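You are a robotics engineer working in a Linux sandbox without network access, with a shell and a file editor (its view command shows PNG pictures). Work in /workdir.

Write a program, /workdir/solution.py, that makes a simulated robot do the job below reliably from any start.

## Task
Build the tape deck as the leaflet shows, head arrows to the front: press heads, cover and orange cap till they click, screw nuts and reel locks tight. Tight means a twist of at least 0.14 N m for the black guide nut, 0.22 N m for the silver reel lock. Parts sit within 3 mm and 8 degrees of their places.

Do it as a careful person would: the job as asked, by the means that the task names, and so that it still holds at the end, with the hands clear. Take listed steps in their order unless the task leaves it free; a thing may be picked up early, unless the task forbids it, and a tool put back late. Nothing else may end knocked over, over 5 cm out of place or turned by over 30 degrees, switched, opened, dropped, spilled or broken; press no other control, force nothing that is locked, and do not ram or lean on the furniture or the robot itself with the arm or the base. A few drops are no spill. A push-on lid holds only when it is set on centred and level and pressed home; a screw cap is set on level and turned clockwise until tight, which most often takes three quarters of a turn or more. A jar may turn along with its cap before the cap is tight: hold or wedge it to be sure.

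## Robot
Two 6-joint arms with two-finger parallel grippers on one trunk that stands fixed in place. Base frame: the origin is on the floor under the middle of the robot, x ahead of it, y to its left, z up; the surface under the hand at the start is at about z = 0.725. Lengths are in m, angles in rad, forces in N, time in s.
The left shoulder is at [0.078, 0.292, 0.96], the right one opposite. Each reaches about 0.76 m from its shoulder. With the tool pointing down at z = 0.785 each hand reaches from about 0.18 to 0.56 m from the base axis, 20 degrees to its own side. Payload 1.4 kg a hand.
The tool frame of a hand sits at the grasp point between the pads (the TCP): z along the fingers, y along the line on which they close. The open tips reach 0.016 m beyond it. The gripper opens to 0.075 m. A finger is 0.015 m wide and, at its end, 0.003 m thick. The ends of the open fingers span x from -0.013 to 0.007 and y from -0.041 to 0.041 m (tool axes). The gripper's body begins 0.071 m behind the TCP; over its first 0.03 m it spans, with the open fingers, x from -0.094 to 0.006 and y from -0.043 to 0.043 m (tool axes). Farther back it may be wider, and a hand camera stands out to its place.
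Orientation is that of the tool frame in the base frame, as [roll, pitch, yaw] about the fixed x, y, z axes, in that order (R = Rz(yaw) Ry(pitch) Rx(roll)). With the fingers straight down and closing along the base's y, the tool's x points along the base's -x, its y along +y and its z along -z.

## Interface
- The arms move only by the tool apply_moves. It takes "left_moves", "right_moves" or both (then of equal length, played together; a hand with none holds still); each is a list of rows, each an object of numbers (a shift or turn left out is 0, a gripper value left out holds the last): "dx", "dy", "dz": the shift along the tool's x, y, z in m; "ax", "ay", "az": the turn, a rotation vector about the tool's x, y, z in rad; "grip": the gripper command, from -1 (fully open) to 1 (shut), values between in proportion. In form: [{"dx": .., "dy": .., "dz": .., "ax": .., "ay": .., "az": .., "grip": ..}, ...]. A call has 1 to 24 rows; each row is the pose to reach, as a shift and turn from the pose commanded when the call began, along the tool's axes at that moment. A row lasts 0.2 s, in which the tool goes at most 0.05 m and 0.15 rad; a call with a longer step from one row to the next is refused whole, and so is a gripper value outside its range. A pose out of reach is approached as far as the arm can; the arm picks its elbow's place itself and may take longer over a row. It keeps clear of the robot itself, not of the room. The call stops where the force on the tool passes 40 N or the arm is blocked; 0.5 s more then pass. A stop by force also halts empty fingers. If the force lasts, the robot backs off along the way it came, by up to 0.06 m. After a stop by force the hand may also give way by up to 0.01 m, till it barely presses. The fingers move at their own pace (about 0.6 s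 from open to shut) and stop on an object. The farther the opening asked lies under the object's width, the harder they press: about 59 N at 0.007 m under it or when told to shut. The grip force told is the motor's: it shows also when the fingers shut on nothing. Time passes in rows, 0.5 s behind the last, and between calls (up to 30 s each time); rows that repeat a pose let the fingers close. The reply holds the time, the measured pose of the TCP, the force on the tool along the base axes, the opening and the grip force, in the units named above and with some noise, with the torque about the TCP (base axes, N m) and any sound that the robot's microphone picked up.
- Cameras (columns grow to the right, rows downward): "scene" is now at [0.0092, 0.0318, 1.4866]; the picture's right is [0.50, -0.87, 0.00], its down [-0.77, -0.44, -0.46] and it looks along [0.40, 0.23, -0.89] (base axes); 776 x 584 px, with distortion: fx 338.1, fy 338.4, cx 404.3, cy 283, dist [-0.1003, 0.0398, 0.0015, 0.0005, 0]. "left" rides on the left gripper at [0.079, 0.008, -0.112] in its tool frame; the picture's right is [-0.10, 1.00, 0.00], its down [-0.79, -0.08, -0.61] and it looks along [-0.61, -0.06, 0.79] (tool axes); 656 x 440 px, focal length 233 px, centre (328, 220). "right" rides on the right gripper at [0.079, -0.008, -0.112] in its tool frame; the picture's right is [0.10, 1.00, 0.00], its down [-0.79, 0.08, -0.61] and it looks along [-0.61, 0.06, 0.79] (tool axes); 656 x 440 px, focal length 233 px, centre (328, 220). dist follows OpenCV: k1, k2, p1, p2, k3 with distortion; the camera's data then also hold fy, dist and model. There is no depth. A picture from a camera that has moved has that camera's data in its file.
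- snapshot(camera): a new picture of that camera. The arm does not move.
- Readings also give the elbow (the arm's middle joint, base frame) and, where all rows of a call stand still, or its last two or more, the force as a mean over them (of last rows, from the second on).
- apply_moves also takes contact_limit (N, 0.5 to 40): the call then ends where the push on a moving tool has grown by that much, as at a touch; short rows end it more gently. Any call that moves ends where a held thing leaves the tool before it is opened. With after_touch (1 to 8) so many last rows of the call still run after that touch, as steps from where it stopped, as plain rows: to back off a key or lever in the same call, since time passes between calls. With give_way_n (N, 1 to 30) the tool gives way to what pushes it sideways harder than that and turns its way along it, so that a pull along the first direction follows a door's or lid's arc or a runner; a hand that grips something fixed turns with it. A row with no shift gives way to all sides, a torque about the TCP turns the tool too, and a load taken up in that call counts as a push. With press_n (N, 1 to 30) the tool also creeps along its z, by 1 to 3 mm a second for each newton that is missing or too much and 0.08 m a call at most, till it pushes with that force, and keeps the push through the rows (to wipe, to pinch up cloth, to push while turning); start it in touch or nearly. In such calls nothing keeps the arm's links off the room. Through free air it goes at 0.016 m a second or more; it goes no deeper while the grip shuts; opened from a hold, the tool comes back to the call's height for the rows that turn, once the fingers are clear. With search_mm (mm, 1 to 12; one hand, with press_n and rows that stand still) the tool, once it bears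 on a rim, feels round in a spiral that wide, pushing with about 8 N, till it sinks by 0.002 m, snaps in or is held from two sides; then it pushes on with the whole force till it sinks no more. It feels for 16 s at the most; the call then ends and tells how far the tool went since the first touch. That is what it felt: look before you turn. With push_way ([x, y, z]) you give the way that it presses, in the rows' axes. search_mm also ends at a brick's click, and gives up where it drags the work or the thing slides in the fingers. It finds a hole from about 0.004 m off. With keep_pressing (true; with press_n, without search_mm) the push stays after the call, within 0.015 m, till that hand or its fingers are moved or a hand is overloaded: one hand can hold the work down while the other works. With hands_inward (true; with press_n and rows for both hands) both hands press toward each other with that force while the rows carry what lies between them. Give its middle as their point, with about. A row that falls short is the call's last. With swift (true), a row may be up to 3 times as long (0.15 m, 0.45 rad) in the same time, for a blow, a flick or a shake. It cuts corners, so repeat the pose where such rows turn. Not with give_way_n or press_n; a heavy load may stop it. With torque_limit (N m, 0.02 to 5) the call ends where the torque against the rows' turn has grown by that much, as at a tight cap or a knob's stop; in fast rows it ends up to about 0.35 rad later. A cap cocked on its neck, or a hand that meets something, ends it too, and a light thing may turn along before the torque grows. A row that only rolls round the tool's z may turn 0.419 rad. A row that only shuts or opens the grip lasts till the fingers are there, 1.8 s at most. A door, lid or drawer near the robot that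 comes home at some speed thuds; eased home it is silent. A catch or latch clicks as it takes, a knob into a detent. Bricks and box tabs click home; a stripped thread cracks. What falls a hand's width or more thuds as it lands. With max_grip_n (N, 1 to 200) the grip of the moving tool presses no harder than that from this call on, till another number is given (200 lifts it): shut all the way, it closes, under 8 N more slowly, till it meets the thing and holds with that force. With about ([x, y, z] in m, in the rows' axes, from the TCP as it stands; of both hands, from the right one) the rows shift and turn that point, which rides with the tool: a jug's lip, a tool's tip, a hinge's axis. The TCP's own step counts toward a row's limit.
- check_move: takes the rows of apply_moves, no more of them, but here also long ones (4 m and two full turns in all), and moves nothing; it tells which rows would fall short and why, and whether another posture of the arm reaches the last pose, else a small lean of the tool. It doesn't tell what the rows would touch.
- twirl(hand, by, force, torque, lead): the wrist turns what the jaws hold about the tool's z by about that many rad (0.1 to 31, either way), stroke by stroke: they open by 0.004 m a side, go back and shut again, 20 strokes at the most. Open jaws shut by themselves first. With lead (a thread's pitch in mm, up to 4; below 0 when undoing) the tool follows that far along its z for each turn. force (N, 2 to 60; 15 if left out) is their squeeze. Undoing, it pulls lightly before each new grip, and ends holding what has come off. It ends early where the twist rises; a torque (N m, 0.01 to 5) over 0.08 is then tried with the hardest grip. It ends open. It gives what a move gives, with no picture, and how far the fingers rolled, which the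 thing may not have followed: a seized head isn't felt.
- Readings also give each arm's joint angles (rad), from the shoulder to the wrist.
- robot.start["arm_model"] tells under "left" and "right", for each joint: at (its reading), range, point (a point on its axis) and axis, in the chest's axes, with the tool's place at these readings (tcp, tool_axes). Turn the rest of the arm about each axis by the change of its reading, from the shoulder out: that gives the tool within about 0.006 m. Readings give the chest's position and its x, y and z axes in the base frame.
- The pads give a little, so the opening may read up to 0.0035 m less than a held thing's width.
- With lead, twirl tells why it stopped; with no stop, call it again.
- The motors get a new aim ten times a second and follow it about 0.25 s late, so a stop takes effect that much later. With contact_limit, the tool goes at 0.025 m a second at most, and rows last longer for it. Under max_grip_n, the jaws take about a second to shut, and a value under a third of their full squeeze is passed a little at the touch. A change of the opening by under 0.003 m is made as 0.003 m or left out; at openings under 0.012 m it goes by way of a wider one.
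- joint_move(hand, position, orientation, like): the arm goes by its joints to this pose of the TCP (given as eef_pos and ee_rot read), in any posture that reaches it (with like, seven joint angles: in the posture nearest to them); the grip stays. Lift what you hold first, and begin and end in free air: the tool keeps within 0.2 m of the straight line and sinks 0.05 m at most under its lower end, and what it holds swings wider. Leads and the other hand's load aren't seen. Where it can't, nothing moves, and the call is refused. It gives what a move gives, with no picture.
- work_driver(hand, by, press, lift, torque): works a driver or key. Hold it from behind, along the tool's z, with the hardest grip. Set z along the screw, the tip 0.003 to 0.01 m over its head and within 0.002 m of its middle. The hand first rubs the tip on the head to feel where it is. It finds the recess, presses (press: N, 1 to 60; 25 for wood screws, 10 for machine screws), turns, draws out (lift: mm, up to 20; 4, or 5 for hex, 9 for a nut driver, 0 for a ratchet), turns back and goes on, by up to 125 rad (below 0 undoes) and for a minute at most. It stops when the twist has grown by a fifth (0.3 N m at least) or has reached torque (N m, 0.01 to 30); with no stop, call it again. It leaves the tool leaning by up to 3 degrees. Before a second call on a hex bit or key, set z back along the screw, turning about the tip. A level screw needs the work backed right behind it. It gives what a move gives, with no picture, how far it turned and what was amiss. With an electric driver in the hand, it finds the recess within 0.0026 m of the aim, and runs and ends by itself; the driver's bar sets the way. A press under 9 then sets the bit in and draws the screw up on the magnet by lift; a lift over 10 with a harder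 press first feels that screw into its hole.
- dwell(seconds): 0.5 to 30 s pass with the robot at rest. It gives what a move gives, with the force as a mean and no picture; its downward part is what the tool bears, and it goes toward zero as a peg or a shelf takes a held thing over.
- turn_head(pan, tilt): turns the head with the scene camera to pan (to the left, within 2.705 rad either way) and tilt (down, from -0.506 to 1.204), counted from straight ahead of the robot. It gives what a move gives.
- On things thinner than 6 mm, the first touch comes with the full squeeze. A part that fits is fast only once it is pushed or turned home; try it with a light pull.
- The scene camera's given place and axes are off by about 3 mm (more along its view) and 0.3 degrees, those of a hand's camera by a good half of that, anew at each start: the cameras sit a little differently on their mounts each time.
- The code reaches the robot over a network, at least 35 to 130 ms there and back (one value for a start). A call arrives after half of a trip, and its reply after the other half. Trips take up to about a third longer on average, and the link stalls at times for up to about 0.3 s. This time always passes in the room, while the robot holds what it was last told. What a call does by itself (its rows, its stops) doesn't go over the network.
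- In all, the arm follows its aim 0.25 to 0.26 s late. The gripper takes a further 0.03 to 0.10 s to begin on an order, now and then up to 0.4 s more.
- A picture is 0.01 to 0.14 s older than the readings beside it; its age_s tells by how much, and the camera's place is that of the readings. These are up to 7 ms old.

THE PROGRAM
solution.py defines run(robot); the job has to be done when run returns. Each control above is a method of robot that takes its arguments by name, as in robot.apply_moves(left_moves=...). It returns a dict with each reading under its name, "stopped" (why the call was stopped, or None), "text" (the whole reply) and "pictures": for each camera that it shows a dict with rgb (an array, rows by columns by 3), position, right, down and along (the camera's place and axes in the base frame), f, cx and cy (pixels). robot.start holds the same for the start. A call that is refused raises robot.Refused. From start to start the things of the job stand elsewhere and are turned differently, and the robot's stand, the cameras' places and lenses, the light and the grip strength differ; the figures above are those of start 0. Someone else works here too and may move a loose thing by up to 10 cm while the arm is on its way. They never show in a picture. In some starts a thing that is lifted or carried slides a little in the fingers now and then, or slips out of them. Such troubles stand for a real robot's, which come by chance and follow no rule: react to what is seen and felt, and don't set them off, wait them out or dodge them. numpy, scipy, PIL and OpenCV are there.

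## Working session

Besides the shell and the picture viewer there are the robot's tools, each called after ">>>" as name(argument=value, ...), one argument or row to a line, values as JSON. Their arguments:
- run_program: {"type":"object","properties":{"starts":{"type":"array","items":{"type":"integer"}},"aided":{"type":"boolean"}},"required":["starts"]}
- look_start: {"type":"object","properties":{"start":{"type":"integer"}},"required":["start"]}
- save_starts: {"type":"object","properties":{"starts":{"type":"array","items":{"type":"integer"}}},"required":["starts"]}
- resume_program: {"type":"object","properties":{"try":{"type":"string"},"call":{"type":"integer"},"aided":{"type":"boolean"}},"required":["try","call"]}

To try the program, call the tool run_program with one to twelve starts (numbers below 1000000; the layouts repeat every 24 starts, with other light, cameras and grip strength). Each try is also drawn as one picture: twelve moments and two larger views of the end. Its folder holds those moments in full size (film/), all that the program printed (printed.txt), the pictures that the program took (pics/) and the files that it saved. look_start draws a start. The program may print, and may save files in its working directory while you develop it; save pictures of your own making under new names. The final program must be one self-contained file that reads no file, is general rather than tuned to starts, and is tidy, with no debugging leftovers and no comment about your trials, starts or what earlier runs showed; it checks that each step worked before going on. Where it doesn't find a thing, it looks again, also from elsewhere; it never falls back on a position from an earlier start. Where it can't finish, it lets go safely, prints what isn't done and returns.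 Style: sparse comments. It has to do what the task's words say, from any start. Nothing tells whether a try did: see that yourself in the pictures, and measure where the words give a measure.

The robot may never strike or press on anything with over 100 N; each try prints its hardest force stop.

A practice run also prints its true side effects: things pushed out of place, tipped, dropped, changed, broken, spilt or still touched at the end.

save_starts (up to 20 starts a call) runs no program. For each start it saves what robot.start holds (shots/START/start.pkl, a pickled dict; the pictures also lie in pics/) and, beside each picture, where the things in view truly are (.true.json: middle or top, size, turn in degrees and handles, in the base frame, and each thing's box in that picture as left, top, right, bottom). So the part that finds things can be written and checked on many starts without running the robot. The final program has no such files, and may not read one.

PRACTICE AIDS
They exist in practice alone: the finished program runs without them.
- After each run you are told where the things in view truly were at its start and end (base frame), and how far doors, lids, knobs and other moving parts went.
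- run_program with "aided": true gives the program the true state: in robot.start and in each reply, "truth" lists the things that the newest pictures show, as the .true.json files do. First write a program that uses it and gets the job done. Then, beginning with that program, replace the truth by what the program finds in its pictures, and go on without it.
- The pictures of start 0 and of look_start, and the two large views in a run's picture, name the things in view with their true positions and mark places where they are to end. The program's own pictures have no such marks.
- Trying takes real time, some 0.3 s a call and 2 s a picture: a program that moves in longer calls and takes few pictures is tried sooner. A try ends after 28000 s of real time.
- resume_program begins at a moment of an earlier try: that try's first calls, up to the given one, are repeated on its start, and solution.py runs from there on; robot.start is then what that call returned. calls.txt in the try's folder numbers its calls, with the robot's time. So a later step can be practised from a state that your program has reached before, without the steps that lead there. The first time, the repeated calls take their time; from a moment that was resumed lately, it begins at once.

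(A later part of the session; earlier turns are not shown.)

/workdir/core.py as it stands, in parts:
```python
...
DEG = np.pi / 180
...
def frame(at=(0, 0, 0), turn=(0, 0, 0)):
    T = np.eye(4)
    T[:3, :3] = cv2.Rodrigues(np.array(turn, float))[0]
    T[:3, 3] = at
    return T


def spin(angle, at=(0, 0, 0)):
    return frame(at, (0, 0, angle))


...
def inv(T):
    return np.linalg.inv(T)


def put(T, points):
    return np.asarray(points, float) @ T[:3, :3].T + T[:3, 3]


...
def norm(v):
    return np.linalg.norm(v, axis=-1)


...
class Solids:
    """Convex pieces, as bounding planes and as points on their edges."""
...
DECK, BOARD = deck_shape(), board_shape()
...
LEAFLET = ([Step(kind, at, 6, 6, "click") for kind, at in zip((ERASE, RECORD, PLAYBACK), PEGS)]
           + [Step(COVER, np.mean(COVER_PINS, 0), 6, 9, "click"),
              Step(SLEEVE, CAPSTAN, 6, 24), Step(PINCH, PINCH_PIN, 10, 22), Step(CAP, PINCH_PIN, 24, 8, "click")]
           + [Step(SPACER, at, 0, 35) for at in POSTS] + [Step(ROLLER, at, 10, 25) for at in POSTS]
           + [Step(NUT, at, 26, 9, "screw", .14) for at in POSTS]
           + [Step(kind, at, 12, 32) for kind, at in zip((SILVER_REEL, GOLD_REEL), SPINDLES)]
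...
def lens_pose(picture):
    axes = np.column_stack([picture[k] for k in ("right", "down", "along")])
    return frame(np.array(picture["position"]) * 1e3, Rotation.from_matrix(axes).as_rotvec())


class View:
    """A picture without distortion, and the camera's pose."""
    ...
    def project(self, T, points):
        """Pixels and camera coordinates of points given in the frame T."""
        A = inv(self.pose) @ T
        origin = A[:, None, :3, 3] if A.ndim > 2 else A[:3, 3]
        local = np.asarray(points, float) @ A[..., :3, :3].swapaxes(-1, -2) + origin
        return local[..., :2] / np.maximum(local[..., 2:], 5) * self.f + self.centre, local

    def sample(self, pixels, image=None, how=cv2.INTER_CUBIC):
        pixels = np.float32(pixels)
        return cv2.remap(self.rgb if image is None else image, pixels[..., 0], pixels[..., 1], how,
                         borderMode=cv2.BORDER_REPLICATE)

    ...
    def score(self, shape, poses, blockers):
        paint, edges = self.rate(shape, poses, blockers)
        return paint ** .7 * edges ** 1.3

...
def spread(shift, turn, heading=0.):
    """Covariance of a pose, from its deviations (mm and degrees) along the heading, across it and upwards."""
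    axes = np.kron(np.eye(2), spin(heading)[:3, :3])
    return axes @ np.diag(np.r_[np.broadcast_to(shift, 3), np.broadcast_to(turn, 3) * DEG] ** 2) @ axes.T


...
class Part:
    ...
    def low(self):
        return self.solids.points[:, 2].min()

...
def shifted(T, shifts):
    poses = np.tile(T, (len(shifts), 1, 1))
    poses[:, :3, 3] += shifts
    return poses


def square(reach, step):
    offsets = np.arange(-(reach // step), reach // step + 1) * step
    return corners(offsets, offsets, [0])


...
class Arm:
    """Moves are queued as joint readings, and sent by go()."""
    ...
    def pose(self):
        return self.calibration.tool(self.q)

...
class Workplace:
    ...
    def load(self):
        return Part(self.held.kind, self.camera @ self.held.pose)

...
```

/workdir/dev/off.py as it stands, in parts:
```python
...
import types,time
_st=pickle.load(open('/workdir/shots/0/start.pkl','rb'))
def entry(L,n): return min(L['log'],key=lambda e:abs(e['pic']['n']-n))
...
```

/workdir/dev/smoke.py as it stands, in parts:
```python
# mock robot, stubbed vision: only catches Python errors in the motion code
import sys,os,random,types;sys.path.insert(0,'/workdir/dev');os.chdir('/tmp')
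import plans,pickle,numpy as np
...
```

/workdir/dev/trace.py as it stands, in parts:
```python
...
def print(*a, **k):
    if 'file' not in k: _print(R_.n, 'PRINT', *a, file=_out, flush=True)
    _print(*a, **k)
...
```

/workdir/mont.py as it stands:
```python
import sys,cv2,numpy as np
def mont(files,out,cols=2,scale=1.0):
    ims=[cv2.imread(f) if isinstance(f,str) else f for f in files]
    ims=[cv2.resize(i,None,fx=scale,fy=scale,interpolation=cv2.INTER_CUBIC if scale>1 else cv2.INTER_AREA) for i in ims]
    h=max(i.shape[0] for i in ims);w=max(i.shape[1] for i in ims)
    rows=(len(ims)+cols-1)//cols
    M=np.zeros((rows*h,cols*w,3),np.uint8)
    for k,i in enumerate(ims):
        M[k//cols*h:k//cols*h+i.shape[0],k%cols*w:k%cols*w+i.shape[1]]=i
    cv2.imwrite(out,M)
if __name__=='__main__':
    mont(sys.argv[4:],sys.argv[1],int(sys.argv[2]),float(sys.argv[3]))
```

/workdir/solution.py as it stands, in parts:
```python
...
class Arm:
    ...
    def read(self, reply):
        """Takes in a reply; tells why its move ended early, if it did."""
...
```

>>> run_program(
  starts=[124,125,126,127,128,129,130,131,132,133,134,135],
)

```text
start 124: the program ran to its end; ended at 1469 s after 728 calls; force stops 0; side effects: none; picture: runs/026_start124/film.png
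truly, at the start (base frame, m): bare tape deck middle [0.51, 0.32, 0.784], turned -90.0 degrees; brass spacer middle [0.356, 0.594, 0.73], turned 148.0 degrees; guide roller middle [0.32, 0.535, 0.733], turned -52.0 degrees; brass spacer middle [0.27, 0.131, 0.73], turned -19.0 degrees; guide roller middle [0.31, 0.063, 0.733], turned -123.0 degrees; capstan sleeve middle [0.453, 0.108, 0.748], turned -90.0 degrees; rubber pinch roller middle [0.453, 0.057, 0.744], turned -90.0 degrees; full silver reel middle [0.605, 0.588, 0.748], turned -90.0 degrees; empty gold reel middle [0.605, 0.052, 0.748], turned -90.0 degrees; black guide nut middle [0.398, 0.641, 0.743], turned -90.0 degrees; silver reel lock middle [0.455, 0.642, 0.744], turned -90.0 degrees; black guide nut middle [0.398, -0.001, 0.743], turned -90.0 degrees; silver reel lock middle [0.455, -0.002, 0.744], turned -90.0 degrees; black erase head middle [0.51, 0.587, 0.747], turned -78.0 degrees; red record head middle [0.51, 0.639, 0.747], turned -105.0 degrees; green playback head middle [0.512, 0.52, 0.747], turned -36.0 degrees
truly, at the end (base frame, m): bare tape deck middle [0.51, 0.32, 0.784], turned -90.0 degrees; guide roller middle [0.437, 0.45, 0.805], turned -67.0 degrees; guide roller middle [0.437, 0.19, 0.805], turned -105.0 degrees; capstan sleeve middle [0.451, 0.264, 0.804], turned -62.0 degrees; rubber pinch roller middle [0.423, 0.257, 0.804], turned -75.0 degrees; full silver reel middle [0.554, 0.403, 0.81], turned -106.0 degrees; empty gold reel middle [0.554, 0.238, 0.81], turned -76.0 degrees; black guide nut middle [0.438, 0.45, 0.82], turned -76.0 degrees; silver reel lock middle [0.555, 0.403, 0.828], turned -90.0 degrees; black guide nut middle [0.437, 0.19, 0.82], turned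 -90.0 degrees; silver reel lock middle [0.555, 0.237, 0.828], turned -17.0 degrees; green playback head middle [0.44, 0.32, 0.803], turned -90.0 degrees; head cover middle [0.44, 0.35, 0.807], turned 90.0 degrees; orange roller cap middle [0.424, 0.256, 0.817], turned -134.0 degrees
The deck is built.

start 125: the program ran to its end; ended at 1575 s after 703 calls; force stops 0; side effects: none; picture: runs/026_start125/film.png
truly, at the start (base frame, m): bare tape deck middle [0.51, 0.27, 0.784], turned -90.0 degrees; brass spacer middle [0.314, 0.553, 0.73], turned 166.0 degrees; guide roller middle [0.351, 0.525, 0.738], turned -89.0 degrees; brass spacer middle [0.213, 0.077, 0.73], turned 47.0 degrees; guide roller middle [0.353, -0.051, 0.733], turned -83.0 degrees; capstan sleeve middle [0.453, 0.058, 0.748], turned -90.0 degrees; rubber pinch roller middle [0.453, 0.007, 0.744], turned -90.0 degrees; full silver reel middle [0.605, 0.538, 0.748], turned -90.0 degrees; empty gold reel middle [0.605, 0.002, 0.748], turned -90.0 degrees; black guide nut middle [0.384, 0.607, 0.743], turned 178.0 degrees; silver reel lock middle [0.455, 0.592, 0.744], turned -90.0 degrees; black guide nut middle [0.398, -0.051, 0.743], turned -90.0 degrees; silver reel lock middle [0.455, -0.052, 0.744], turned -90.0 degrees; black erase head middle [0.51, 0.537, 0.747], turned -78.0 degrees; red record head middle [0.51, 0.589, 0.747], turned -105.0 degrees; green playback head middle [0.51, 0.485, 0.747], turned -82.0 degrees
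truly, at the end (base frame, m): bare tape deck middle [0.51, 0.27, 0.784], turned -90.0 degrees; guide roller middle [0.438, 0.14, 0.805], turned -17.0 degrees; guide roller middle [0.438, 0.4, 0.805], turned -68.0 degrees; capstan sleeve middle [0.452, 0.214, 0.804], turned -14.0 degrees; rubber pinch roller middle [0.424, 0.206, 0.804], turned -75.0 degrees; full silver reel middle [0.555, 0.353, 0.81], turned -105.0 degrees; empty gold reel middle [0.555, 0.187, 0.81], turned -90.0 degrees; black guide nut middle [0.438, 0.4, 0.82], turned 149.0 degrees; silver reel lock middle [0.555, 0.353, 0.828], turned -89.0 degrees; black guide nut middle [0.438, 0.14, 0.82], turned -135.0 degrees; silver reel lock middle [0.555, 0.187, 0.828], turned -92.0 degrees; head cover middle [0.44, 0.3, 0.807], turned -90.0 degrees; orange roller cap middle [0.424, 0.206, 0.817], turned -134.0 degrees
The deck is built.

start 126: the program ran to its end; ended at 1456 s after 723 calls; force stops 0; side effects: none; picture: runs/026_start126/film.png
truly, at the start (base frame, m): bare tape deck middle [0.51, 0.32, 0.784], turned -90.0 degrees; brass spacer middle [0.327, 0.492, 0.73], turned -29.0 degrees; guide roller middle [0.342, 0.706, 0.733], turned -29.0 degrees; brass spacer middle [0.215, 0.094, 0.73], turned -135.0 degrees; guide roller middle [0.36, 0.046, 0.74], turned -92.0 degrees; capstan sleeve middle [0.453, 0.108, 0.748], turned -90.0 degrees; rubber pinch roller middle [0.453, 0.057, 0.744], turned -90.0 degrees; full silver reel middle [0.605, 0.588, 0.748], turned -90.0 degrees; empty gold reel middle [0.605, 0.052, 0.748], turned -90.0 degrees; black guide nut middle [0.398, 0.641, 0.743], turned -90.0 degrees; silver reel lock middle [0.455, 0.642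, 0.744], turned -90.0 degrees; black guide nut middle [0.398, -0.001, 0.743], turned -90.0 degrees; silver reel lock middle [0.455, -0.002, 0.744], turned -90.0 degrees; black erase head middle [0.51, 0.587, 0.747], turned -78.0 degrees; red record head middle [0.514, 0.624, 0.747], turned 96.0 degrees; green playback head middle [0.51, 0.535, 0.747], turned -82.0 degrees
truly, at the end (base frame, m): bare tape deck middle [0.51, 0.32, 0.784], turned -90.0 degrees; guide roller middle [0.438, 0.45, 0.805], turned -74.0 degrees; guide roller middle [0.438, 0.19, 0.805], turned -119.0 degrees; capstan sleeve middle [0.452, 0.264, 0.804], turned -61.0 degrees; rubber pinch roller middle [0.424, 0.256, 0.804], turned -75.0 degrees; full silver reel middle [0.556, 0.403, 0.81], turned -90.0 degrees; empty gold reel middle [0.555, 0.237, 0.81], turned -79.0 degrees; black guide nut middle [0.438, 0.45, 0.82], turned -75.0 degrees; silver reel lock middle [0.555, 0.403, 0.828], turned -88.0 degrees; black guide nut middle [0.438, 0.19, 0.82], turned -90.0 degrees; silver reel lock middle [0.555, 0.237, 0.828], turned -17.0 degrees; green playback head middle [0.44, 0.32, 0.803], turned -89.0 degrees; head cover middle [0.44, 0.35, 0.807], turned -90.0 degrees; orange roller cap middle [0.424, 0.256, 0.817], turned -134.0 degrees
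brass spacer: it is not between the fingers
The deck is built.

start 127: the program ran to its end; ended at 1437 s after 664 calls; force stops 1, the hardest at 40 N; side effects: none; picture: runs/026_start127/film.png
truly, at the start (base frame, m): bare tape deck middle [0.51, 0.27, 0.784], turned -90.0 degrees; brass spacer middle [0.322, 0.658, 0.73], turned 99.0 degrees; guide roller middle [0.356, 0.542, 0.733], turned -62.0 degrees; brass spacer middle [0.305, -0.128, 0.73], turned -46.0 degrees; guide roller middle [0.317, 0.062, 0.733], turned 118.0 degrees; capstan sleeve middle [0.453, 0.058, 0.748], turned -90.0 degrees; rubber pinch roller middle [0.464, 0.007, 0.744], turned -87.0 degrees; full silver reel middle [0.605, 0.538, 0.748], turned -90.0 degrees; empty gold reel middle [0.605, 0.002, 0.748], turned -90.0 degrees; black guide nut middle [0.398, 0.591, 0.743], turned -90.0 degrees; silver reel lock middle [0.456, 0.602, 0.744], turned 125.0 degrees; black guide nut middle [0.398, -0.051, 0.743], turned -90.0 degrees; silver reel lock middle [0.455, -0.052, 0.744], turned -90.0 degrees; black erase head middle [0.51, 0.537, 0.747], turned -78.0 degrees; red record head middle [0.513, 0.605, 0.747], turned 163.0 degrees; green playback head middle [0.51, 0.485, 0.747], turned -82.0 degrees
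truly, at the end (base frame, m): bare tape deck middle [0.51, 0.27, 0.784], turned -90.0 degrees; guide roller middle [0.438, 0.4, 0.805], turned -48.0 degrees; guide roller middle [0.438, 0.14, 0.805], turned 134.0 degrees; capstan sleeve middle [0.452, 0.214, 0.804], turned -61.0 degrees; rubber pinch roller middle [0.424, 0.206, 0.804], turned -72.0 degrees; full silver reel middle [0.555, 0.353, 0.81], turned -124.0 degrees; empty gold reel middle [0.554, 0.187, 0.81], turned -91.0 degrees; black guide nut middle [0.438, 0.4, 0.82], turned -106.0 degrees; silver reel lock middle [0.555, 0.353, 0.828], turned 142.0 degrees; black guide nut middle [0.438, 0.14, 0.82], turned -120.0 degrees; silver reel lock middle [0.555, 0.187, 0.828], turned -77.0 degrees; head cover middle [0.44, 0.3, 0.807], turned -90.0 degrees; orange roller cap middle [0.424, 0.206, 0.817], turned -133.0 degrees
The deck is built.

start 128: the program ran to its end; ended at 1500 s after 678 calls; force stops 0; side effects: none; picture: runs/026_start128/film.png
truly, at the start (base frame, m): bare tape deck middle [0.51, 0.27, 0.784], turned -90.0 degrees; brass spacer middle [0.299, 0.459, 0.73], turned -175.0 degrees; guide roller middle [0.315, 0.602, 0.733], turned -24.0 degrees; brass spacer middle [0.326, -0.141, 0.73], turned 46.0 degrees; guide roller middle [0.315, -0.091, 0.733], turned 19.0 degrees; capstan sleeve middle [0.654, 0.1, 0.748], turned -77.0 degrees; rubber pinch roller middle [0.453, 0.007, 0.744], turned -90.0 degrees; full silver reel middle [0.605, 0.538, 0.748], turned -90.0 degrees; empty gold reel middle [0.605, 0.002, 0.748], turned -90.0 degrees; black guide nut middle [0.398, 0.591, 0.743], turned -90.0 degrees; silver reel lock middle [0.455,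 0.592, 0.744], turned -90.0 degrees; black guide nut middle [0.398, -0.051, 0.743], turned -90.0 degrees; silver reel lock middle [0.455, -0.052, 0.744], turned -90.0 degrees; black erase head middle [0.494, 0.534, 0.747], turned 107.0 degrees; red record head middle [0.51, 0.589, 0.747], turned -105.0 degrees; green playback head middle [0.51, 0.485, 0.747], turned -82.0 degrees
truly, at the end (base frame, m): bare tape deck middle [0.51, 0.27, 0.784], turned -90.0 degrees; guide roller middle [0.438, 0.4, 0.805], turned -55.0 degrees; guide roller middle [0.438, 0.14, 0.805], turned 48.0 degrees; capstan sleeve middle [0.452, 0.214, 0.804], turned -63.0 degrees; rubber pinch roller middle [0.424, 0.207, 0.804], turned -45.0 degrees; full silver reel middle [0.555, 0.353, 0.81], turned -120.0 degrees; empty gold reel middle [0.555, 0.187, 0.81], turned -90.0 degrees; black guide nut middle [0.438, 0.4, 0.82], turned -90.0 degrees; silver reel lock middle [0.555, 0.353, 0.828], turned -134.0 degrees; black guide nut middle [0.438, 0.14, 0.82], turned -90.0 degrees; silver reel lock middle [0.555, 0.187, 0.828], turned -75.0 degrees; head cover middle [0.44, 0.3, 0.807], turned -90.0 degrees; orange roller cap middle [0.424, 0.206, 0.817], turned -135.0 degrees
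brass spacer: it is not between the fingers
The deck is built.

start 129: the program ran to its end; ended at 1499 s after 678 calls; force stops 0; side effects: none; picture: runs/026_start129/film.png
truly, at the start (base frame, m): bare tape deck middle [0.51, 0.32, 0.784], turned -90.0 degrees; brass spacer middle [0.203, 0.603, 0.73], turned 70.0 degrees; guide roller middle [0.33, 0.602, 0.733], turned -4.0 degrees; brass spacer middle [0.371, 0.088, 0.742], turned -132.0 degrees; guide roller middle [0.318, 0.119, 0.733], turned 171.0 degrees; capstan sleeve middle [0.453, 0.108, 0.748], turned -90.0 degrees; rubber pinch roller middle [0.453, 0.057, 0.744], turned -90.0 degrees; full silver reel middle [0.605, 0.588, 0.748], turned -90.0 degrees; empty gold reel middle [0.605, 0.052, 0.748], turned -90.0 degrees; black guide nut middle [0.398, 0.641, 0.743], turned -90.0 degrees; silver reel lock middle [0.455, 0.642, 0.744], turned -90.0 degrees; black guide nut middle [0.398, -0.001, 0.743], turned -90.0 degrees; silver reel lock middle [0.455, -0.002, 0.744], turned -90.0 degrees; black erase head middle [0.51, 0.587, 0.747], turned -78.0 degrees; red record head middle [0.51, 0.624, 0.747], turned 175.0 degrees; green playback head middle [0.51, 0.535, 0.747], turned -82.0 degrees
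truly, at the end (base frame, m): bare tape deck middle [0.51, 0.32, 0.784], turned -90.0 degrees; guide roller middle [0.438, 0.451, 0.805], turned -19.0 degrees; guide roller middle [0.438, 0.19, 0.805], turned -173.0 degrees; capstan sleeve middle [0.452, 0.264, 0.804], turned -75.0 degrees; rubber pinch roller middle [0.424, 0.256, 0.804], turned -76.0 degrees; full silver reel middle [0.555, 0.404, 0.81], turned -88.0 degrees; empty gold reel middle [0.555, 0.237, 0.81], turned -75.0 degrees; black guide nut middle [0.438, 0.45, 0.82], turned -105.0 degrees; silver reel lock middle [0.555, 0.403, 0.828], turned -89.0 degrees; black guide nut middle [0.438, 0.19, 0.82], turned -90.0 degrees; silver reel lock middle [0.555, 0.237, 0.828], turned -73.0 degrees; head cover middle [0.44, 0.35, 0.807], turned -90.0 degrees; orange roller cap middle [0.424, 0.256, 0.817], turned -119.0 degrees
The deck is built.

start 130: the program ran to its end; ended at 1438 s after 678 calls; force stops 0; side effects: none; picture: runs/026_start130/film.png
truly, at the start (base frame, m): bare tape deck middle [0.51, 0.27, 0.784], turned -90.0 degrees; brass spacer middle [0.191, 0.436, 0.73], turned -15.0 degrees; guide roller middle [0.335, 0.481, 0.733], turned 76.0 degrees; brass spacer middle [0.256, 0.01, 0.73], turned 140.0 degrees; guide roller middle [0.33, -0.055, 0.733], turned -5.0 degrees; capstan sleeve middle [0.453, 0.058, 0.748], turned -90.0 degrees; rubber pinch roller middle [0.453, 0.007, 0.744], turned -90.0 degrees; full silver reel middle [0.605, 0.538, 0.748], turned -90.0 degrees; empty gold reel middle [0.605, 0.002, 0.748], turned -90.0 degrees; black guide nut middle [0.394, 0.581, 0.743], turned -100.0 degrees; silver reel lock middle [0.455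, 0.592, 0.744], turned -90.0 degrees; black guide nut middle [0.398, -0.051, 0.743], turned -90.0 degrees; silver reel lock middle [0.455, -0.052, 0.744], turned -90.0 degrees; black erase head middle [0.51, 0.537, 0.747], turned -78.0 degrees; red record head middle [0.51, 0.589, 0.747], turned -105.0 degrees; green playback head middle [0.51, 0.485, 0.747], turned -82.0 degrees
truly, at the end (base frame, m): bare tape deck middle [0.51, 0.27, 0.784], turned -90.0 degrees; guide roller middle [0.438, 0.4, 0.805], turned 61.0 degrees; guide roller middle [0.438, 0.14, 0.805], turned 21.0 degrees; capstan sleeve middle [0.452, 0.214, 0.804], turned -61.0 degrees; rubber pinch roller middle [0.424, 0.206, 0.804], turned -59.0 degrees; full silver reel middle [0.556, 0.353, 0.81], turned -123.0 degrees; empty gold reel middle [0.555, 0.187, 0.81], turned -90.0 degrees; black guide nut middle [0.438, 0.4, 0.82], turned -114.0 degrees; silver reel lock middle [0.555, 0.353, 0.828], turned -145.0 degrees; black guide nut middle [0.438, 0.14, 0.82], turned -135.0 degrees; silver reel lock middle [0.555, 0.187, 0.828], turned -74.0 degrees; head cover middle [0.44, 0.3, 0.807], turned -90.0 degrees; orange roller cap middle [0.424, 0.206, 0.817], turned -135.0 degrees
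The deck is built.

start 131: the program ran to its end; ended at 1590 s after 698 calls; force stops 0; side effects: none; picture: runs/026_start131/film.png
truly, at the start (base frame, m): bare tape deck middle [0.491, 0.364, 0.782], turned 0.0 degrees; brass spacer middle [0.308, 0.518, 0.73], turned 2.0 degrees; guide roller middle [0.302, 0.657, 0.733], turned 51.0 degrees; brass spacer middle [0.274, 0.132, 0.73], turned -105.0 degrees; guide roller middle [0.347, 0.155, 0.733], turned 81.0 degrees; capstan sleeve middle [0.453, 0.108, 0.748], turned -90.0 degrees; rubber pinch roller middle [0.457, 0.151, 0.744], turned 116.0 degrees; full silver reel middle [0.605, 0.588, 0.748], turned -90.0 degrees; empty gold reel middle [0.605, 0.052, 0.748], turned -90.0 degrees; black guide nut middle [0.398, 0.641, 0.743], turned -90.0 degrees; silver reel lock middle [0.455, 0.642, 0.744], turned -90.0 degrees; black guide nut middle [0.398, -0.001, 0.743], turned -90.0 degrees; silver reel lock middle [0.455, -0.002, 0.744], turned -90.0 degrees; black erase head middle [0.51, 0.587, 0.747], turned -78.0 degrees; red record head middle [0.51, 0.639, 0.747], turned -105.0 degrees; green playback head middle [0.51, 0.535, 0.747], turned -82.0 degrees
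truly, at the end (base frame, m): bare tape deck middle [0.49, 0.364, 0.782], turned 0.0 degrees; brass spacer middle [0.62, 0.292, 0.792], turned -87.0 degrees; guide roller middle [0.619, 0.291, 0.805], turned -10.0 degrees; guide roller middle [0.359, 0.293, 0.801], turned 79.0 degrees; capstan sleeve middle [0.546, 0.306, 0.803], turned 29.0 degrees; rubber pinch roller middle [0.553, 0.278, 0.803], turned 101.0 degrees; full silver reel middle [0.407, 0.41, 0.807], turned -105.0 degrees; empty gold reel middle [0.573, 0.409, 0.809], turned -46.0 degrees; black guide nut middle [0.619, 0.291, 0.82], turned -111.0 degrees; silver reel lock middle [0.407, 0.41, 0.825], turned 134.0 degrees; black guide nut middle [0.359, 0.293, 0.816], turned -76.0 degrees; silver reel lock middle [0.573, 0.409, 0.828], turned -72.0 degrees; head cover middle [0.459, 0.294, 0.804], turned 0.0 degrees; orange roller cap middle [0.553, 0.278, 0.816], turned 9.0 degrees
The deck is built.

start 132: the program ran to its end; ended at 1454 s after 698 calls; force stops 0; side effects: none; picture: runs/026_start132/film.png
truly, at the start (base frame, m): bare tape deck middle [0.51, 0.27, 0.784], turned -90.0 degrees; brass spacer middle [0.372, 0.52, 0.742], turned -153.0 degrees; guide roller middle [0.32, 0.623, 0.733], turned 146.0 degrees; brass spacer middle [0.327, -0.117, 0.73], turned 52.0 degrees; guide roller middle [0.3, 0.007, 0.733], turned -112.0 degrees; capstan sleeve middle [0.464, 0.044, 0.748], turned 38.0 degrees; rubber pinch roller middle [0.453, 0.007, 0.744], turned -90.0 degrees; full silver reel middle [0.605, 0.538, 0.748], turned -90.0 degrees; empty gold reel middle [0.605, 0.002, 0.748], turned -90.0 degrees; black guide nut middle [0.398, 0.591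, 0.743], turned -90.0 degrees; silver reel lock middle [0.455, 0.592, 0.744], turned -90.0 degrees; black guide nut middle [0.398, -0.051, 0.743], turned -90.0 degrees; silver reel lock middle [0.455, -0.052, 0.744], turned -90.0 degrees; black erase head middle [0.51, 0.537, 0.747], turned -78.0 degrees; red record head middle [0.51, 0.589, 0.747], turned -105.0 degrees; green playback head middle [0.51, 0.485, 0.747], turned -82.0 degrees
truly, at the end (base frame, m): bare tape deck middle [0.51, 0.27, 0.784], turned -90.0 degrees; guide roller middle [0.438, 0.401, 0.805], turned 117.0 degrees; guide roller middle [0.437, 0.14, 0.805], turned -81.0 degrees; capstan sleeve middle [0.452, 0.214, 0.804], turned 143.0 degrees; rubber pinch roller middle [0.424, 0.206, 0.804], turned -45.0 degrees; full silver reel middle [0.555, 0.353, 0.81], turned -120.0 degrees; empty gold reel middle [0.555, 0.188, 0.81], turned -94.0 degrees; black guide nut middle [0.438, 0.4, 0.82], turned -90.0 degrees; silver reel lock middle [0.555, 0.353, 0.828], turned -148.0 degrees; black guide nut middle [0.438, 0.14, 0.82], turned -120.0 degrees; silver reel lock middle [0.555, 0.187, 0.828], turned -77.0 degrees; head cover middle [0.44, 0.3, 0.807], turned -90.0 degrees; orange roller cap middle [0.424, 0.206, 0.817], turned -132.0 degrees
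The deck is built.

start 133: the program ran to its end; ended at 1383 s after 636 calls; force stops 0; side effects: none; picture: runs/026_start133/film.png
truly, at the start (base frame, m): bare tape deck middle [0.51, 0.27, 0.784], turned -90.0 degrees; brass spacer middle [0.308, 0.64, 0.73], turned 87.0 degrees; guide roller middle [0.315, 0.443, 0.733], turned -134.0 degrees; brass spacer middle [0.365, -0.095, 0.73], turned 75.0 degrees; guide roller middle [0.352, 0.074, 0.733], turned 160.0 degrees; capstan sleeve middle [0.453, 0.058, 0.748], turned -90.0 degrees; rubber pinch roller middle [0.453, 0.007, 0.744], turned -90.0 degrees; full silver reel middle [0.605, 0.538, 0.748], turned -90.0 degrees; empty gold reel middle [0.605, 0.002, 0.748], turned -90.0 degrees; black guide nut middle [0.398, 0.591, 0.743], turned -90.0 degrees; silver reel lock middle [0.455, 0.592, 0.744], turned -90.0 degrees; black guide nut middle [0.398, -0.051, 0.743], turned -90.0 degrees; silver reel lock middle [0.455, -0.052, 0.744], turned -90.0 degrees; black erase head middle [0.51, 0.537, 0.747], turned -78.0 degrees; red record head middle [0.51, 0.589, 0.747], turned -105.0 degrees; green playback head middle [0.51, 0.485, 0.747], turned -82.0 degrees
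truly, at the end (base frame, m): bare tape deck middle [0.51, 0.27, 0.784], turned -90.0 degrees; guide roller middle [0.438, 0.401, 0.805], turned 180.0 degrees; guide roller middle [0.438, 0.14, 0.805], turned -77.0 degrees; capstan sleeve middle [0.452, 0.214, 0.804], turned 0.0 degrees; rubber pinch roller middle [0.424, 0.206, 0.804], turned -45.0 degrees; full silver reel middle [0.555, 0.353, 0.81], turned -105.0 degrees; empty gold reel middle [0.555, 0.187, 0.81], turned -90.0 degrees; black guide nut middle [0.438, 0.4, 0.82], turned -90.0 degrees; silver reel lock middle [0.555, 0.353, 0.828], turned -131.0 degrees; black guide nut middle [0.438, 0.14, 0.82], turned -120.0 degrees; silver reel lock middle [0.555, 0.187, 0.828], turned -62.0 degrees; head cover middle [0.44, 0.3, 0.807], turned -90.0 degrees; orange roller cap middle [0.424, 0.206, 0.817], turned -134.0 degrees
The deck is built.

start 134: the program ran to its end; ended at 1398 s after 671 calls; force stops 0; side effects: none; picture: runs/026_start134/film.png
truly, at the start (base frame, m): bare tape deck middle [0.51, 0.27, 0.784], turned -90.0 degrees; brass spacer middle [0.392, 0.513, 0.742], turned 151.0 degrees; guide roller middle [0.303, 0.435, 0.733], turned 132.0 degrees; brass spacer middle [0.261, 0.028, 0.73], turned -155.0 degrees; guide roller middle [0.319, 0.022, 0.733], turned -100.0 degrees; capstan sleeve middle [0.453, 0.058, 0.748], turned -90.0 degrees; rubber pinch roller middle [0.453, 0.007, 0.744], turned -90.0 degrees; full silver reel middle [0.605, 0.538, 0.748], turned -90.0 degrees; empty gold reel middle [0.605, 0.002, 0.748], turned -90.0 degrees; black guide nut middle [0.398, 0.591, 0.743], turned -90.0 degrees; silver reel lock middle [0.455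, 0.592, 0.744], turned -90.0 degrees; black guide nut middle [0.393, -0.043, 0.743], turned 89.0 degrees; silver reel lock middle [0.455, -0.052, 0.744], turned -90.0 degrees; black erase head middle [0.51, 0.537, 0.747], turned -78.0 degrees; red record head middle [0.51, 0.589, 0.747], turned -105.0 degrees; green playback head middle [0.51, 0.485, 0.747], turned -82.0 degrees
truly, at the end (base frame, m): bare tape deck middle [0.51, 0.27, 0.784], turned -90.0 degrees; guide roller middle [0.438, 0.401, 0.805], turned 88.0 degrees; guide roller middle [0.438, 0.141, 0.805], turned -85.0 degrees; capstan sleeve middle [0.452, 0.215, 0.804], turned -44.0 degrees; rubber pinch roller middle [0.423, 0.206, 0.804], turned -90.0 degrees; full silver reel middle [0.555, 0.354, 0.81], turned -121.0 degrees; empty gold reel middle [0.555, 0.187, 0.81], turned -89.0 degrees; black guide nut middle [0.438, 0.4, 0.82], turned -116.0 degrees; silver reel lock middle [0.555, 0.353, 0.828], turned -57.0 degrees; black guide nut middle [0.438, 0.14, 0.82], turned 59.0 degrees; silver reel lock middle [0.555, 0.187, 0.828], turned -1.0 degrees; green playback head middle [0.44, 0.27, 0.803], turned -90.0 degrees; head cover middle [0.44, 0.3, 0.807], turned -90.0 degrees; orange roller cap middle [0.424, 0.206, 0.817], turned -133.0 degrees
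The deck is built.

start 135: the program ran to its end; ended at 1564 s after 713 calls; force stops 0; side effects: none; picture: runs/026_start135/film.png
truly, at the start (base frame, m): bare tape deck middle [0.51, 0.27, 0.784], turned -90.0 degrees; guide roller middle [0.323, 0.441, 0.733], turned 48.0 degrees; brass spacer middle [0.361, -0.085, 0.73], turned -141.0 degrees; guide roller middle [0.347, 0.021, 0.738], turned -88.0 degrees; capstan sleeve middle [0.453, 0.058, 0.748], turned -90.0 degrees; rubber pinch roller middle [0.453, 0.007, 0.744], turned -90.0 degrees; full silver reel middle [0.605, 0.538, 0.748], turned -90.0 degrees; empty gold reel middle [0.605, 0.002, 0.748], turned -90.0 degrees; black guide nut middle [0.398, 0.591, 0.743], turned -90.0 degrees; silver reel lock middle [0.455, 0.592, 0.744], turned -90.0 degrees; black guide nut middle [0.406, -0.042, 0.743], turned -28.0 degrees; silver reel lock middle [0.455, -0.052, 0.744], turned -90.0 degrees; black erase head middle [0.51, 0.537, 0.747], turned -78.0 degrees; red record head middle [0.51, 0.589, 0.747], turned -105.0 degrees; green playback head middle [0.51, 0.485, 0.747], turned -82.0 degrees; head cover middle [0.511, 0.002, 0.751], turned -90.0 degrees
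truly, at the end (base frame, m): bare tape deck middle [0.51, 0.27, 0.784], turned -90.0 degrees; guide roller middle [0.438, 0.4, 0.805], turned 3.0 degrees; guide roller middle [0.438, 0.14, 0.805], turned -90.0 degrees; capstan sleeve middle [0.452, 0.214, 0.804], turned -61.0 degrees; rubber pinch roller middle [0.424, 0.206, 0.804], turned -45.0 degrees; full silver reel middle [0.556, 0.353, 0.81], turned -120.0 degrees; empty gold reel middle [0.556, 0.187, 0.81], turned -90.0 degrees; black guide nut middle [0.438, 0.4, 0.82], turned -90.0 degrees; silver reel lock middle [0.555, 0.353, 0.828], turned -69.0 degrees; black guide nut middle [0.438, 0.14, 0.82], turned -28.0 degrees; silver reel lock middle [0.555, 0.187, 0.828], turned -74.0 degrees; head cover middle [0.44, 0.3, 0.807], turned -90.0 degrees; orange roller cap middle [0.424, 0.206, 0.817], turned -134.0 degrees
capstan sleeve: it is not between the fingers
The deck is built.
```

```bash
cd /workdir; cmp solution.py runs/026_start124/solution.py && echo same; grep -v "apply_moves$\|snapshot$" runs/026_start127/calls.txt | head; ls runs/026_start127/pics | sed -n 1,8p; cat runs/026_start127/pics/$(ls runs/026_start127/pics | grep json | sed -n 30p) | head -c 500; echo; cat > /tmp/e.py <<'E'
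import sys;sys.path.insert(0,'/workdir/dev');sys.path.insert(0,'/workdir')
from core import *
from mont import mont
import glob,json
D={124:(510,320,-90),126:(510,320,-90),129:(510,320,-90),131:(491,364,0)}
A=[];B=[]
for n in range(124,136):
    x,y,a=D.get(n,(510,270,-90));deck=spin(a*DEG,(x,y,787))
    F=sorted(glob.glob(f'runs/026_start{n}/pics/*_left.png'),key=lambda f:int(f.split('/')[-1].split('_')[0]))[1:]
    def view(f):
        p=json.load(open(f[:-3]+'json'));p=p.get('camera_data',p);p['rgb']=cv2.imread(f)[...,::-1].copy();return View(p),p
    best=None
    for f in F[20:90]:
        v,p=view(f);tool=v.pose@inv(frame((79,8,-112)))
        fit=v.fit(DECK,deck,spread(8,3),Solids(),(14,10,6,4,3,2))
        if fit.share<.45 or norm(put(deck,(-30,-70,27))-v.pose[:3,3])>220: continue
        s=[v.score(st.kind.shape,shifted(fit.pose@st.seat,square(1,1)),Solids()).max() for st in LEAFLET[:3]]
        if best is None or min(s)>best[0]: best=(min(s),s,f,v,fit.pose)
    _,s,f,v,T=best;g=np.stack(np.meshgrid(np.arange(-85,25,1/3),np.arange(-45,-100,-1/3)),-1)
    P=np.dstack([g,np.full(g.shape[:2],27.)]);im=v.sample(v.project(T,P.reshape(-1,3))[0].reshape(*g.shape[:2],2)).clip(0,255)
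    im=np.uint8(255*(im/255)**.8)[...,::-1].copy();cv2.putText(im,str(n),(3,13),0,.5,(0,255,255));A.append(im);print(n,f.split('/')[-1],np.round(s,2))
    e=cv2.imread(sorted(glob.glob(f'runs/026_start{n}/film/11_*'))[0]);B.append(e)
mont(A,'v/a.png',4);print(B[0].shape)
h,w=B[0].shape[:2];C=[]
for n,e in zip(range(124,136),B):
    c=cv2.resize(e[int(h*.2):int(h*.68),int(w*.25):int(w*.75)],(390,280),interpolation=cv2.INTER_CUBIC);cv2.putText(c,str(n),(3,13),0,.5,(0,255,255));C.append(c)
mont(C,'v/b.png',4)
E
python /tmp/e.py
```

```text
same
348 687.8 s joint_move
432 900.3 s joint_move
566 1192.5 s joint_move
596 1247.9 s joint_move
652 1413.9 s joint_move
000_left.json
000_left.png
000_right.json
000_right.png
000_scene.json
000_scene.png
004_scene.json
004_scene.png
{"position": [0.429, 0.6029, 0.8666], "right": [0.6029, 0.7959, 0.0551], "down": [0.5417, -0.4591, 0.704], "along": [0.5856, -0.3945, -0.7081], "f": 232.9, "cx": 328.0, "cy": 220.0, "age_s": 0.049}
124 118_left.png [0.89 0.98 0.9 ]
125 139_left.png [0.83 0.93 0.95]
126 124_left.png [0.87 0.88 0.93]
127 125_left.png [0.77 0.93 0.89]
128 134_left.png [0.75 0.88 0.94]
129 128_left.png [0.68 0.62 0.04]
130 107_left.png [0.79 0.86 0.91]
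131 129_left.png [0.93 0.96 0.96]
132 123_left.png [0.81 0.91 0.92]
133 111_left.png [0.85 0.96 0.91]
134 108_left.png [0.88 0.94 0.94]
135 141_left.png [0.78 0.85 0.89]
(400, 640, 3)
```

View /workdir/v/a.png

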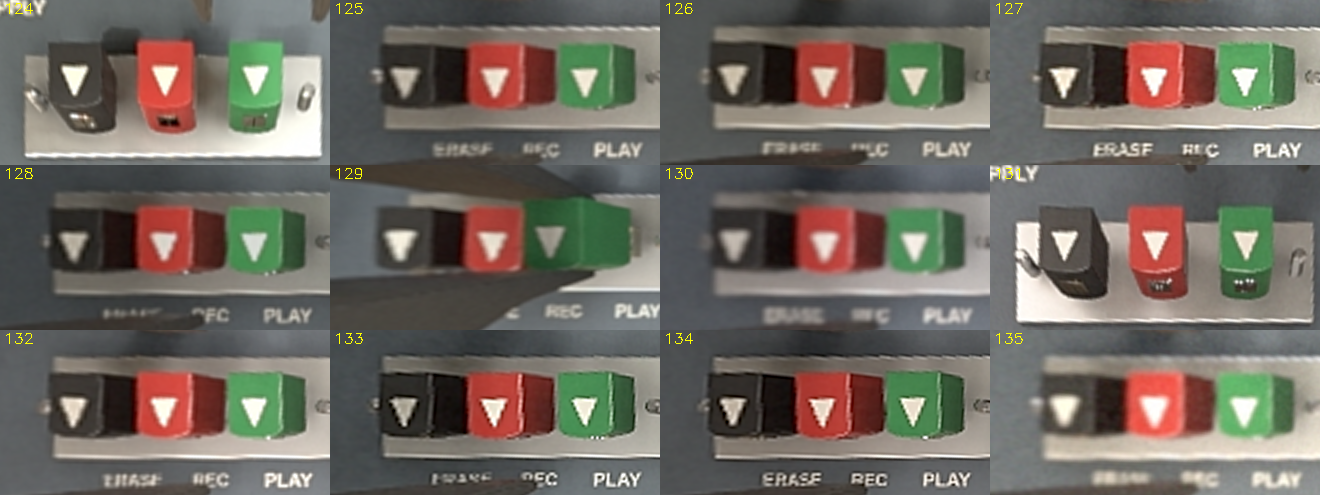

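View /workdir/v/b.png

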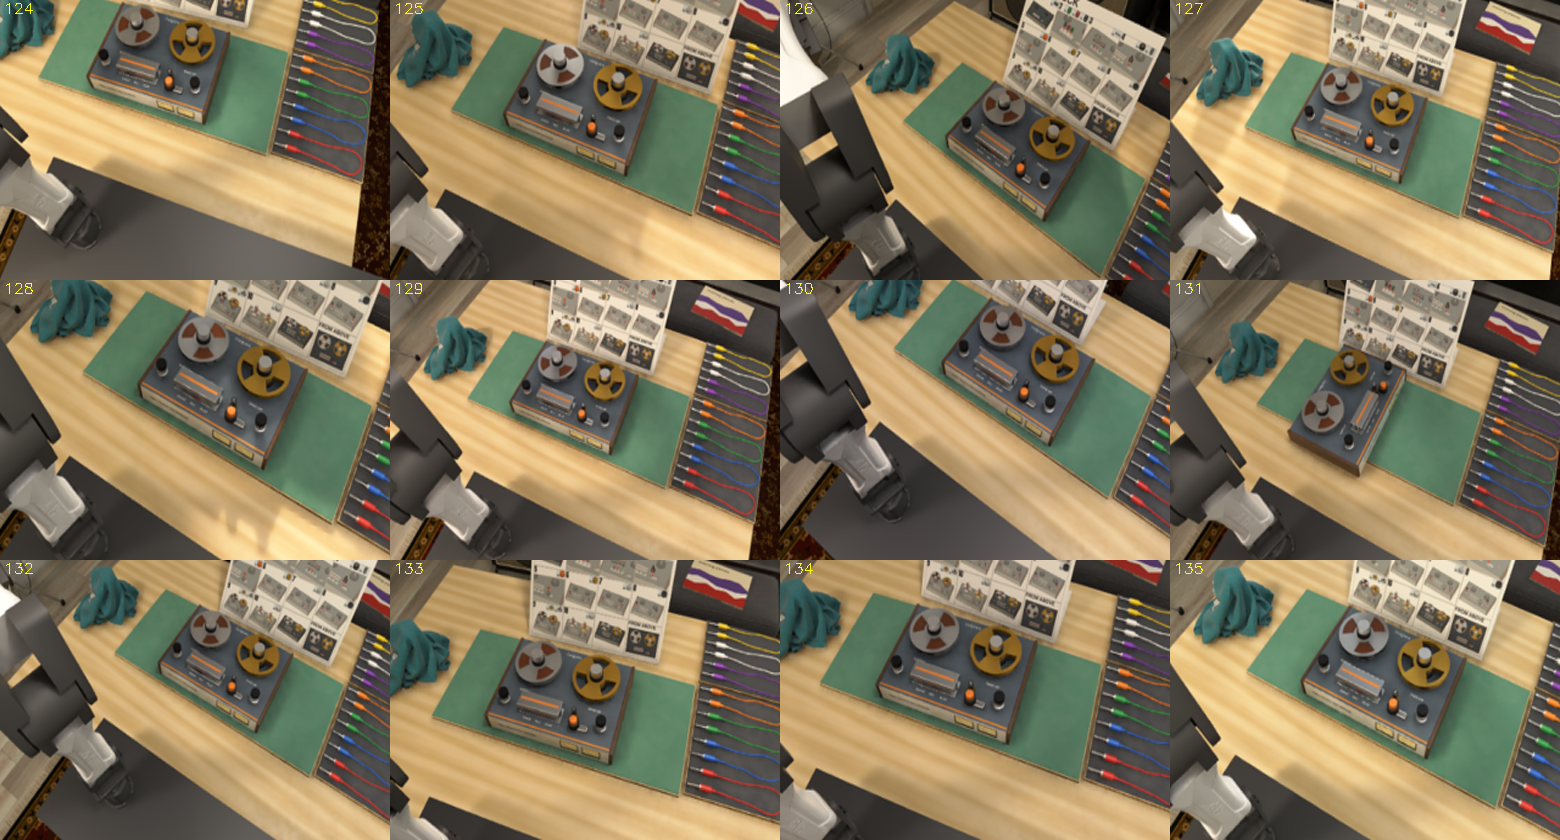

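```bash
cd /workdir; cat > /tmp/e2.py <<'E'
import sys;sys.path.insert(0,'/workdir/dev');sys.path.insert(0,'/workdir')
from core import *
from mont import mont
import glob,json
def pics(n): return sorted(glob.glob(f'runs/026_start{n}/pics/*_left.png'),key=lambda f:int(f.split('/')[-1].split('_')[0]))[1:]
st=__import__('pickle').load(open('shots/0/start.pkl','rb'));import types;m=Arm(types.SimpleNamespace(start=st),'left').calibration.mount
def tool(f): return lens_pose(json.load(open(f[:-3]+'json')))@inv(m)
def crop(f,n):
    im=cv2.imread(f)[::-1,::-1][150:330,208:448];im=cv2.resize(im,(280,210));cv2.putText(im,f"{n} {f.split('/')[-1][:3]}",(3,13),0,.5,(0,255,255));return im
ims=[]
# a low look followed by a look over the deck with nothing lifted: the look before it is the miss
for n in (126,128,135):
    F=pics(n);T=np.array([tool(f)[:3,3] for f in F]);low=T[:,2]<775
    groups=[k for k in range(1,len(F)-3) if low[k] and not low[k+1]]
    k=[k for k in groups if (T[k+2:k+4,2]<830).any() and min(norm(T[j,:2]-np.array([440,(320 if n==126 else 270)])) for j in (k+2,))>150 and T[k+1,2]>800]
    print(n,[(F[j].split('/')[-1][:3],T[j].round().tolist()) for j in k])
    for j in k[:1]: ims+=[crop(F[i],n) for i in (j-2,j-1,j,j+2)]
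F=pics(129);k=[i for i,f in enumerate(F) if '/128_' in f][0];ims+=[crop(F[i],129) for i in range(k+1,k+5)]
mont(ims,'v/a.png',4)
E
python /tmp/e2.py
```

```text
126 []
128 []
135 []
```

View /workdir/v/a.png

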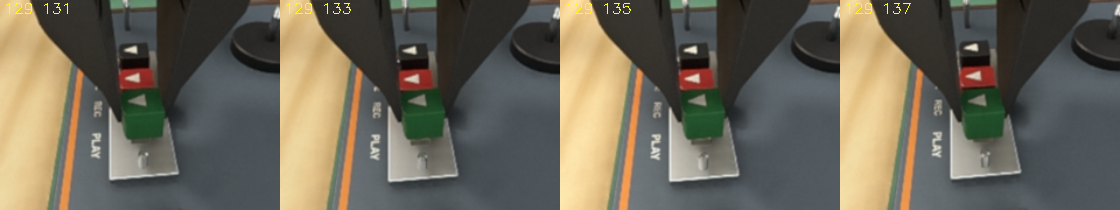

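```bash
cd /workdir && cmp solution.py /tmp/solution_026.py && echo "identical to tested version" && python3 -c "import ast;ast.parse(open('solution.py').read());print('parses')" && wc -l solution.py && grep -nE "open\(|truth|pickle|imread|np\.load|imwrite" solution.py | head
```

```text
identical to tested version
parses
2178 solution.py
```

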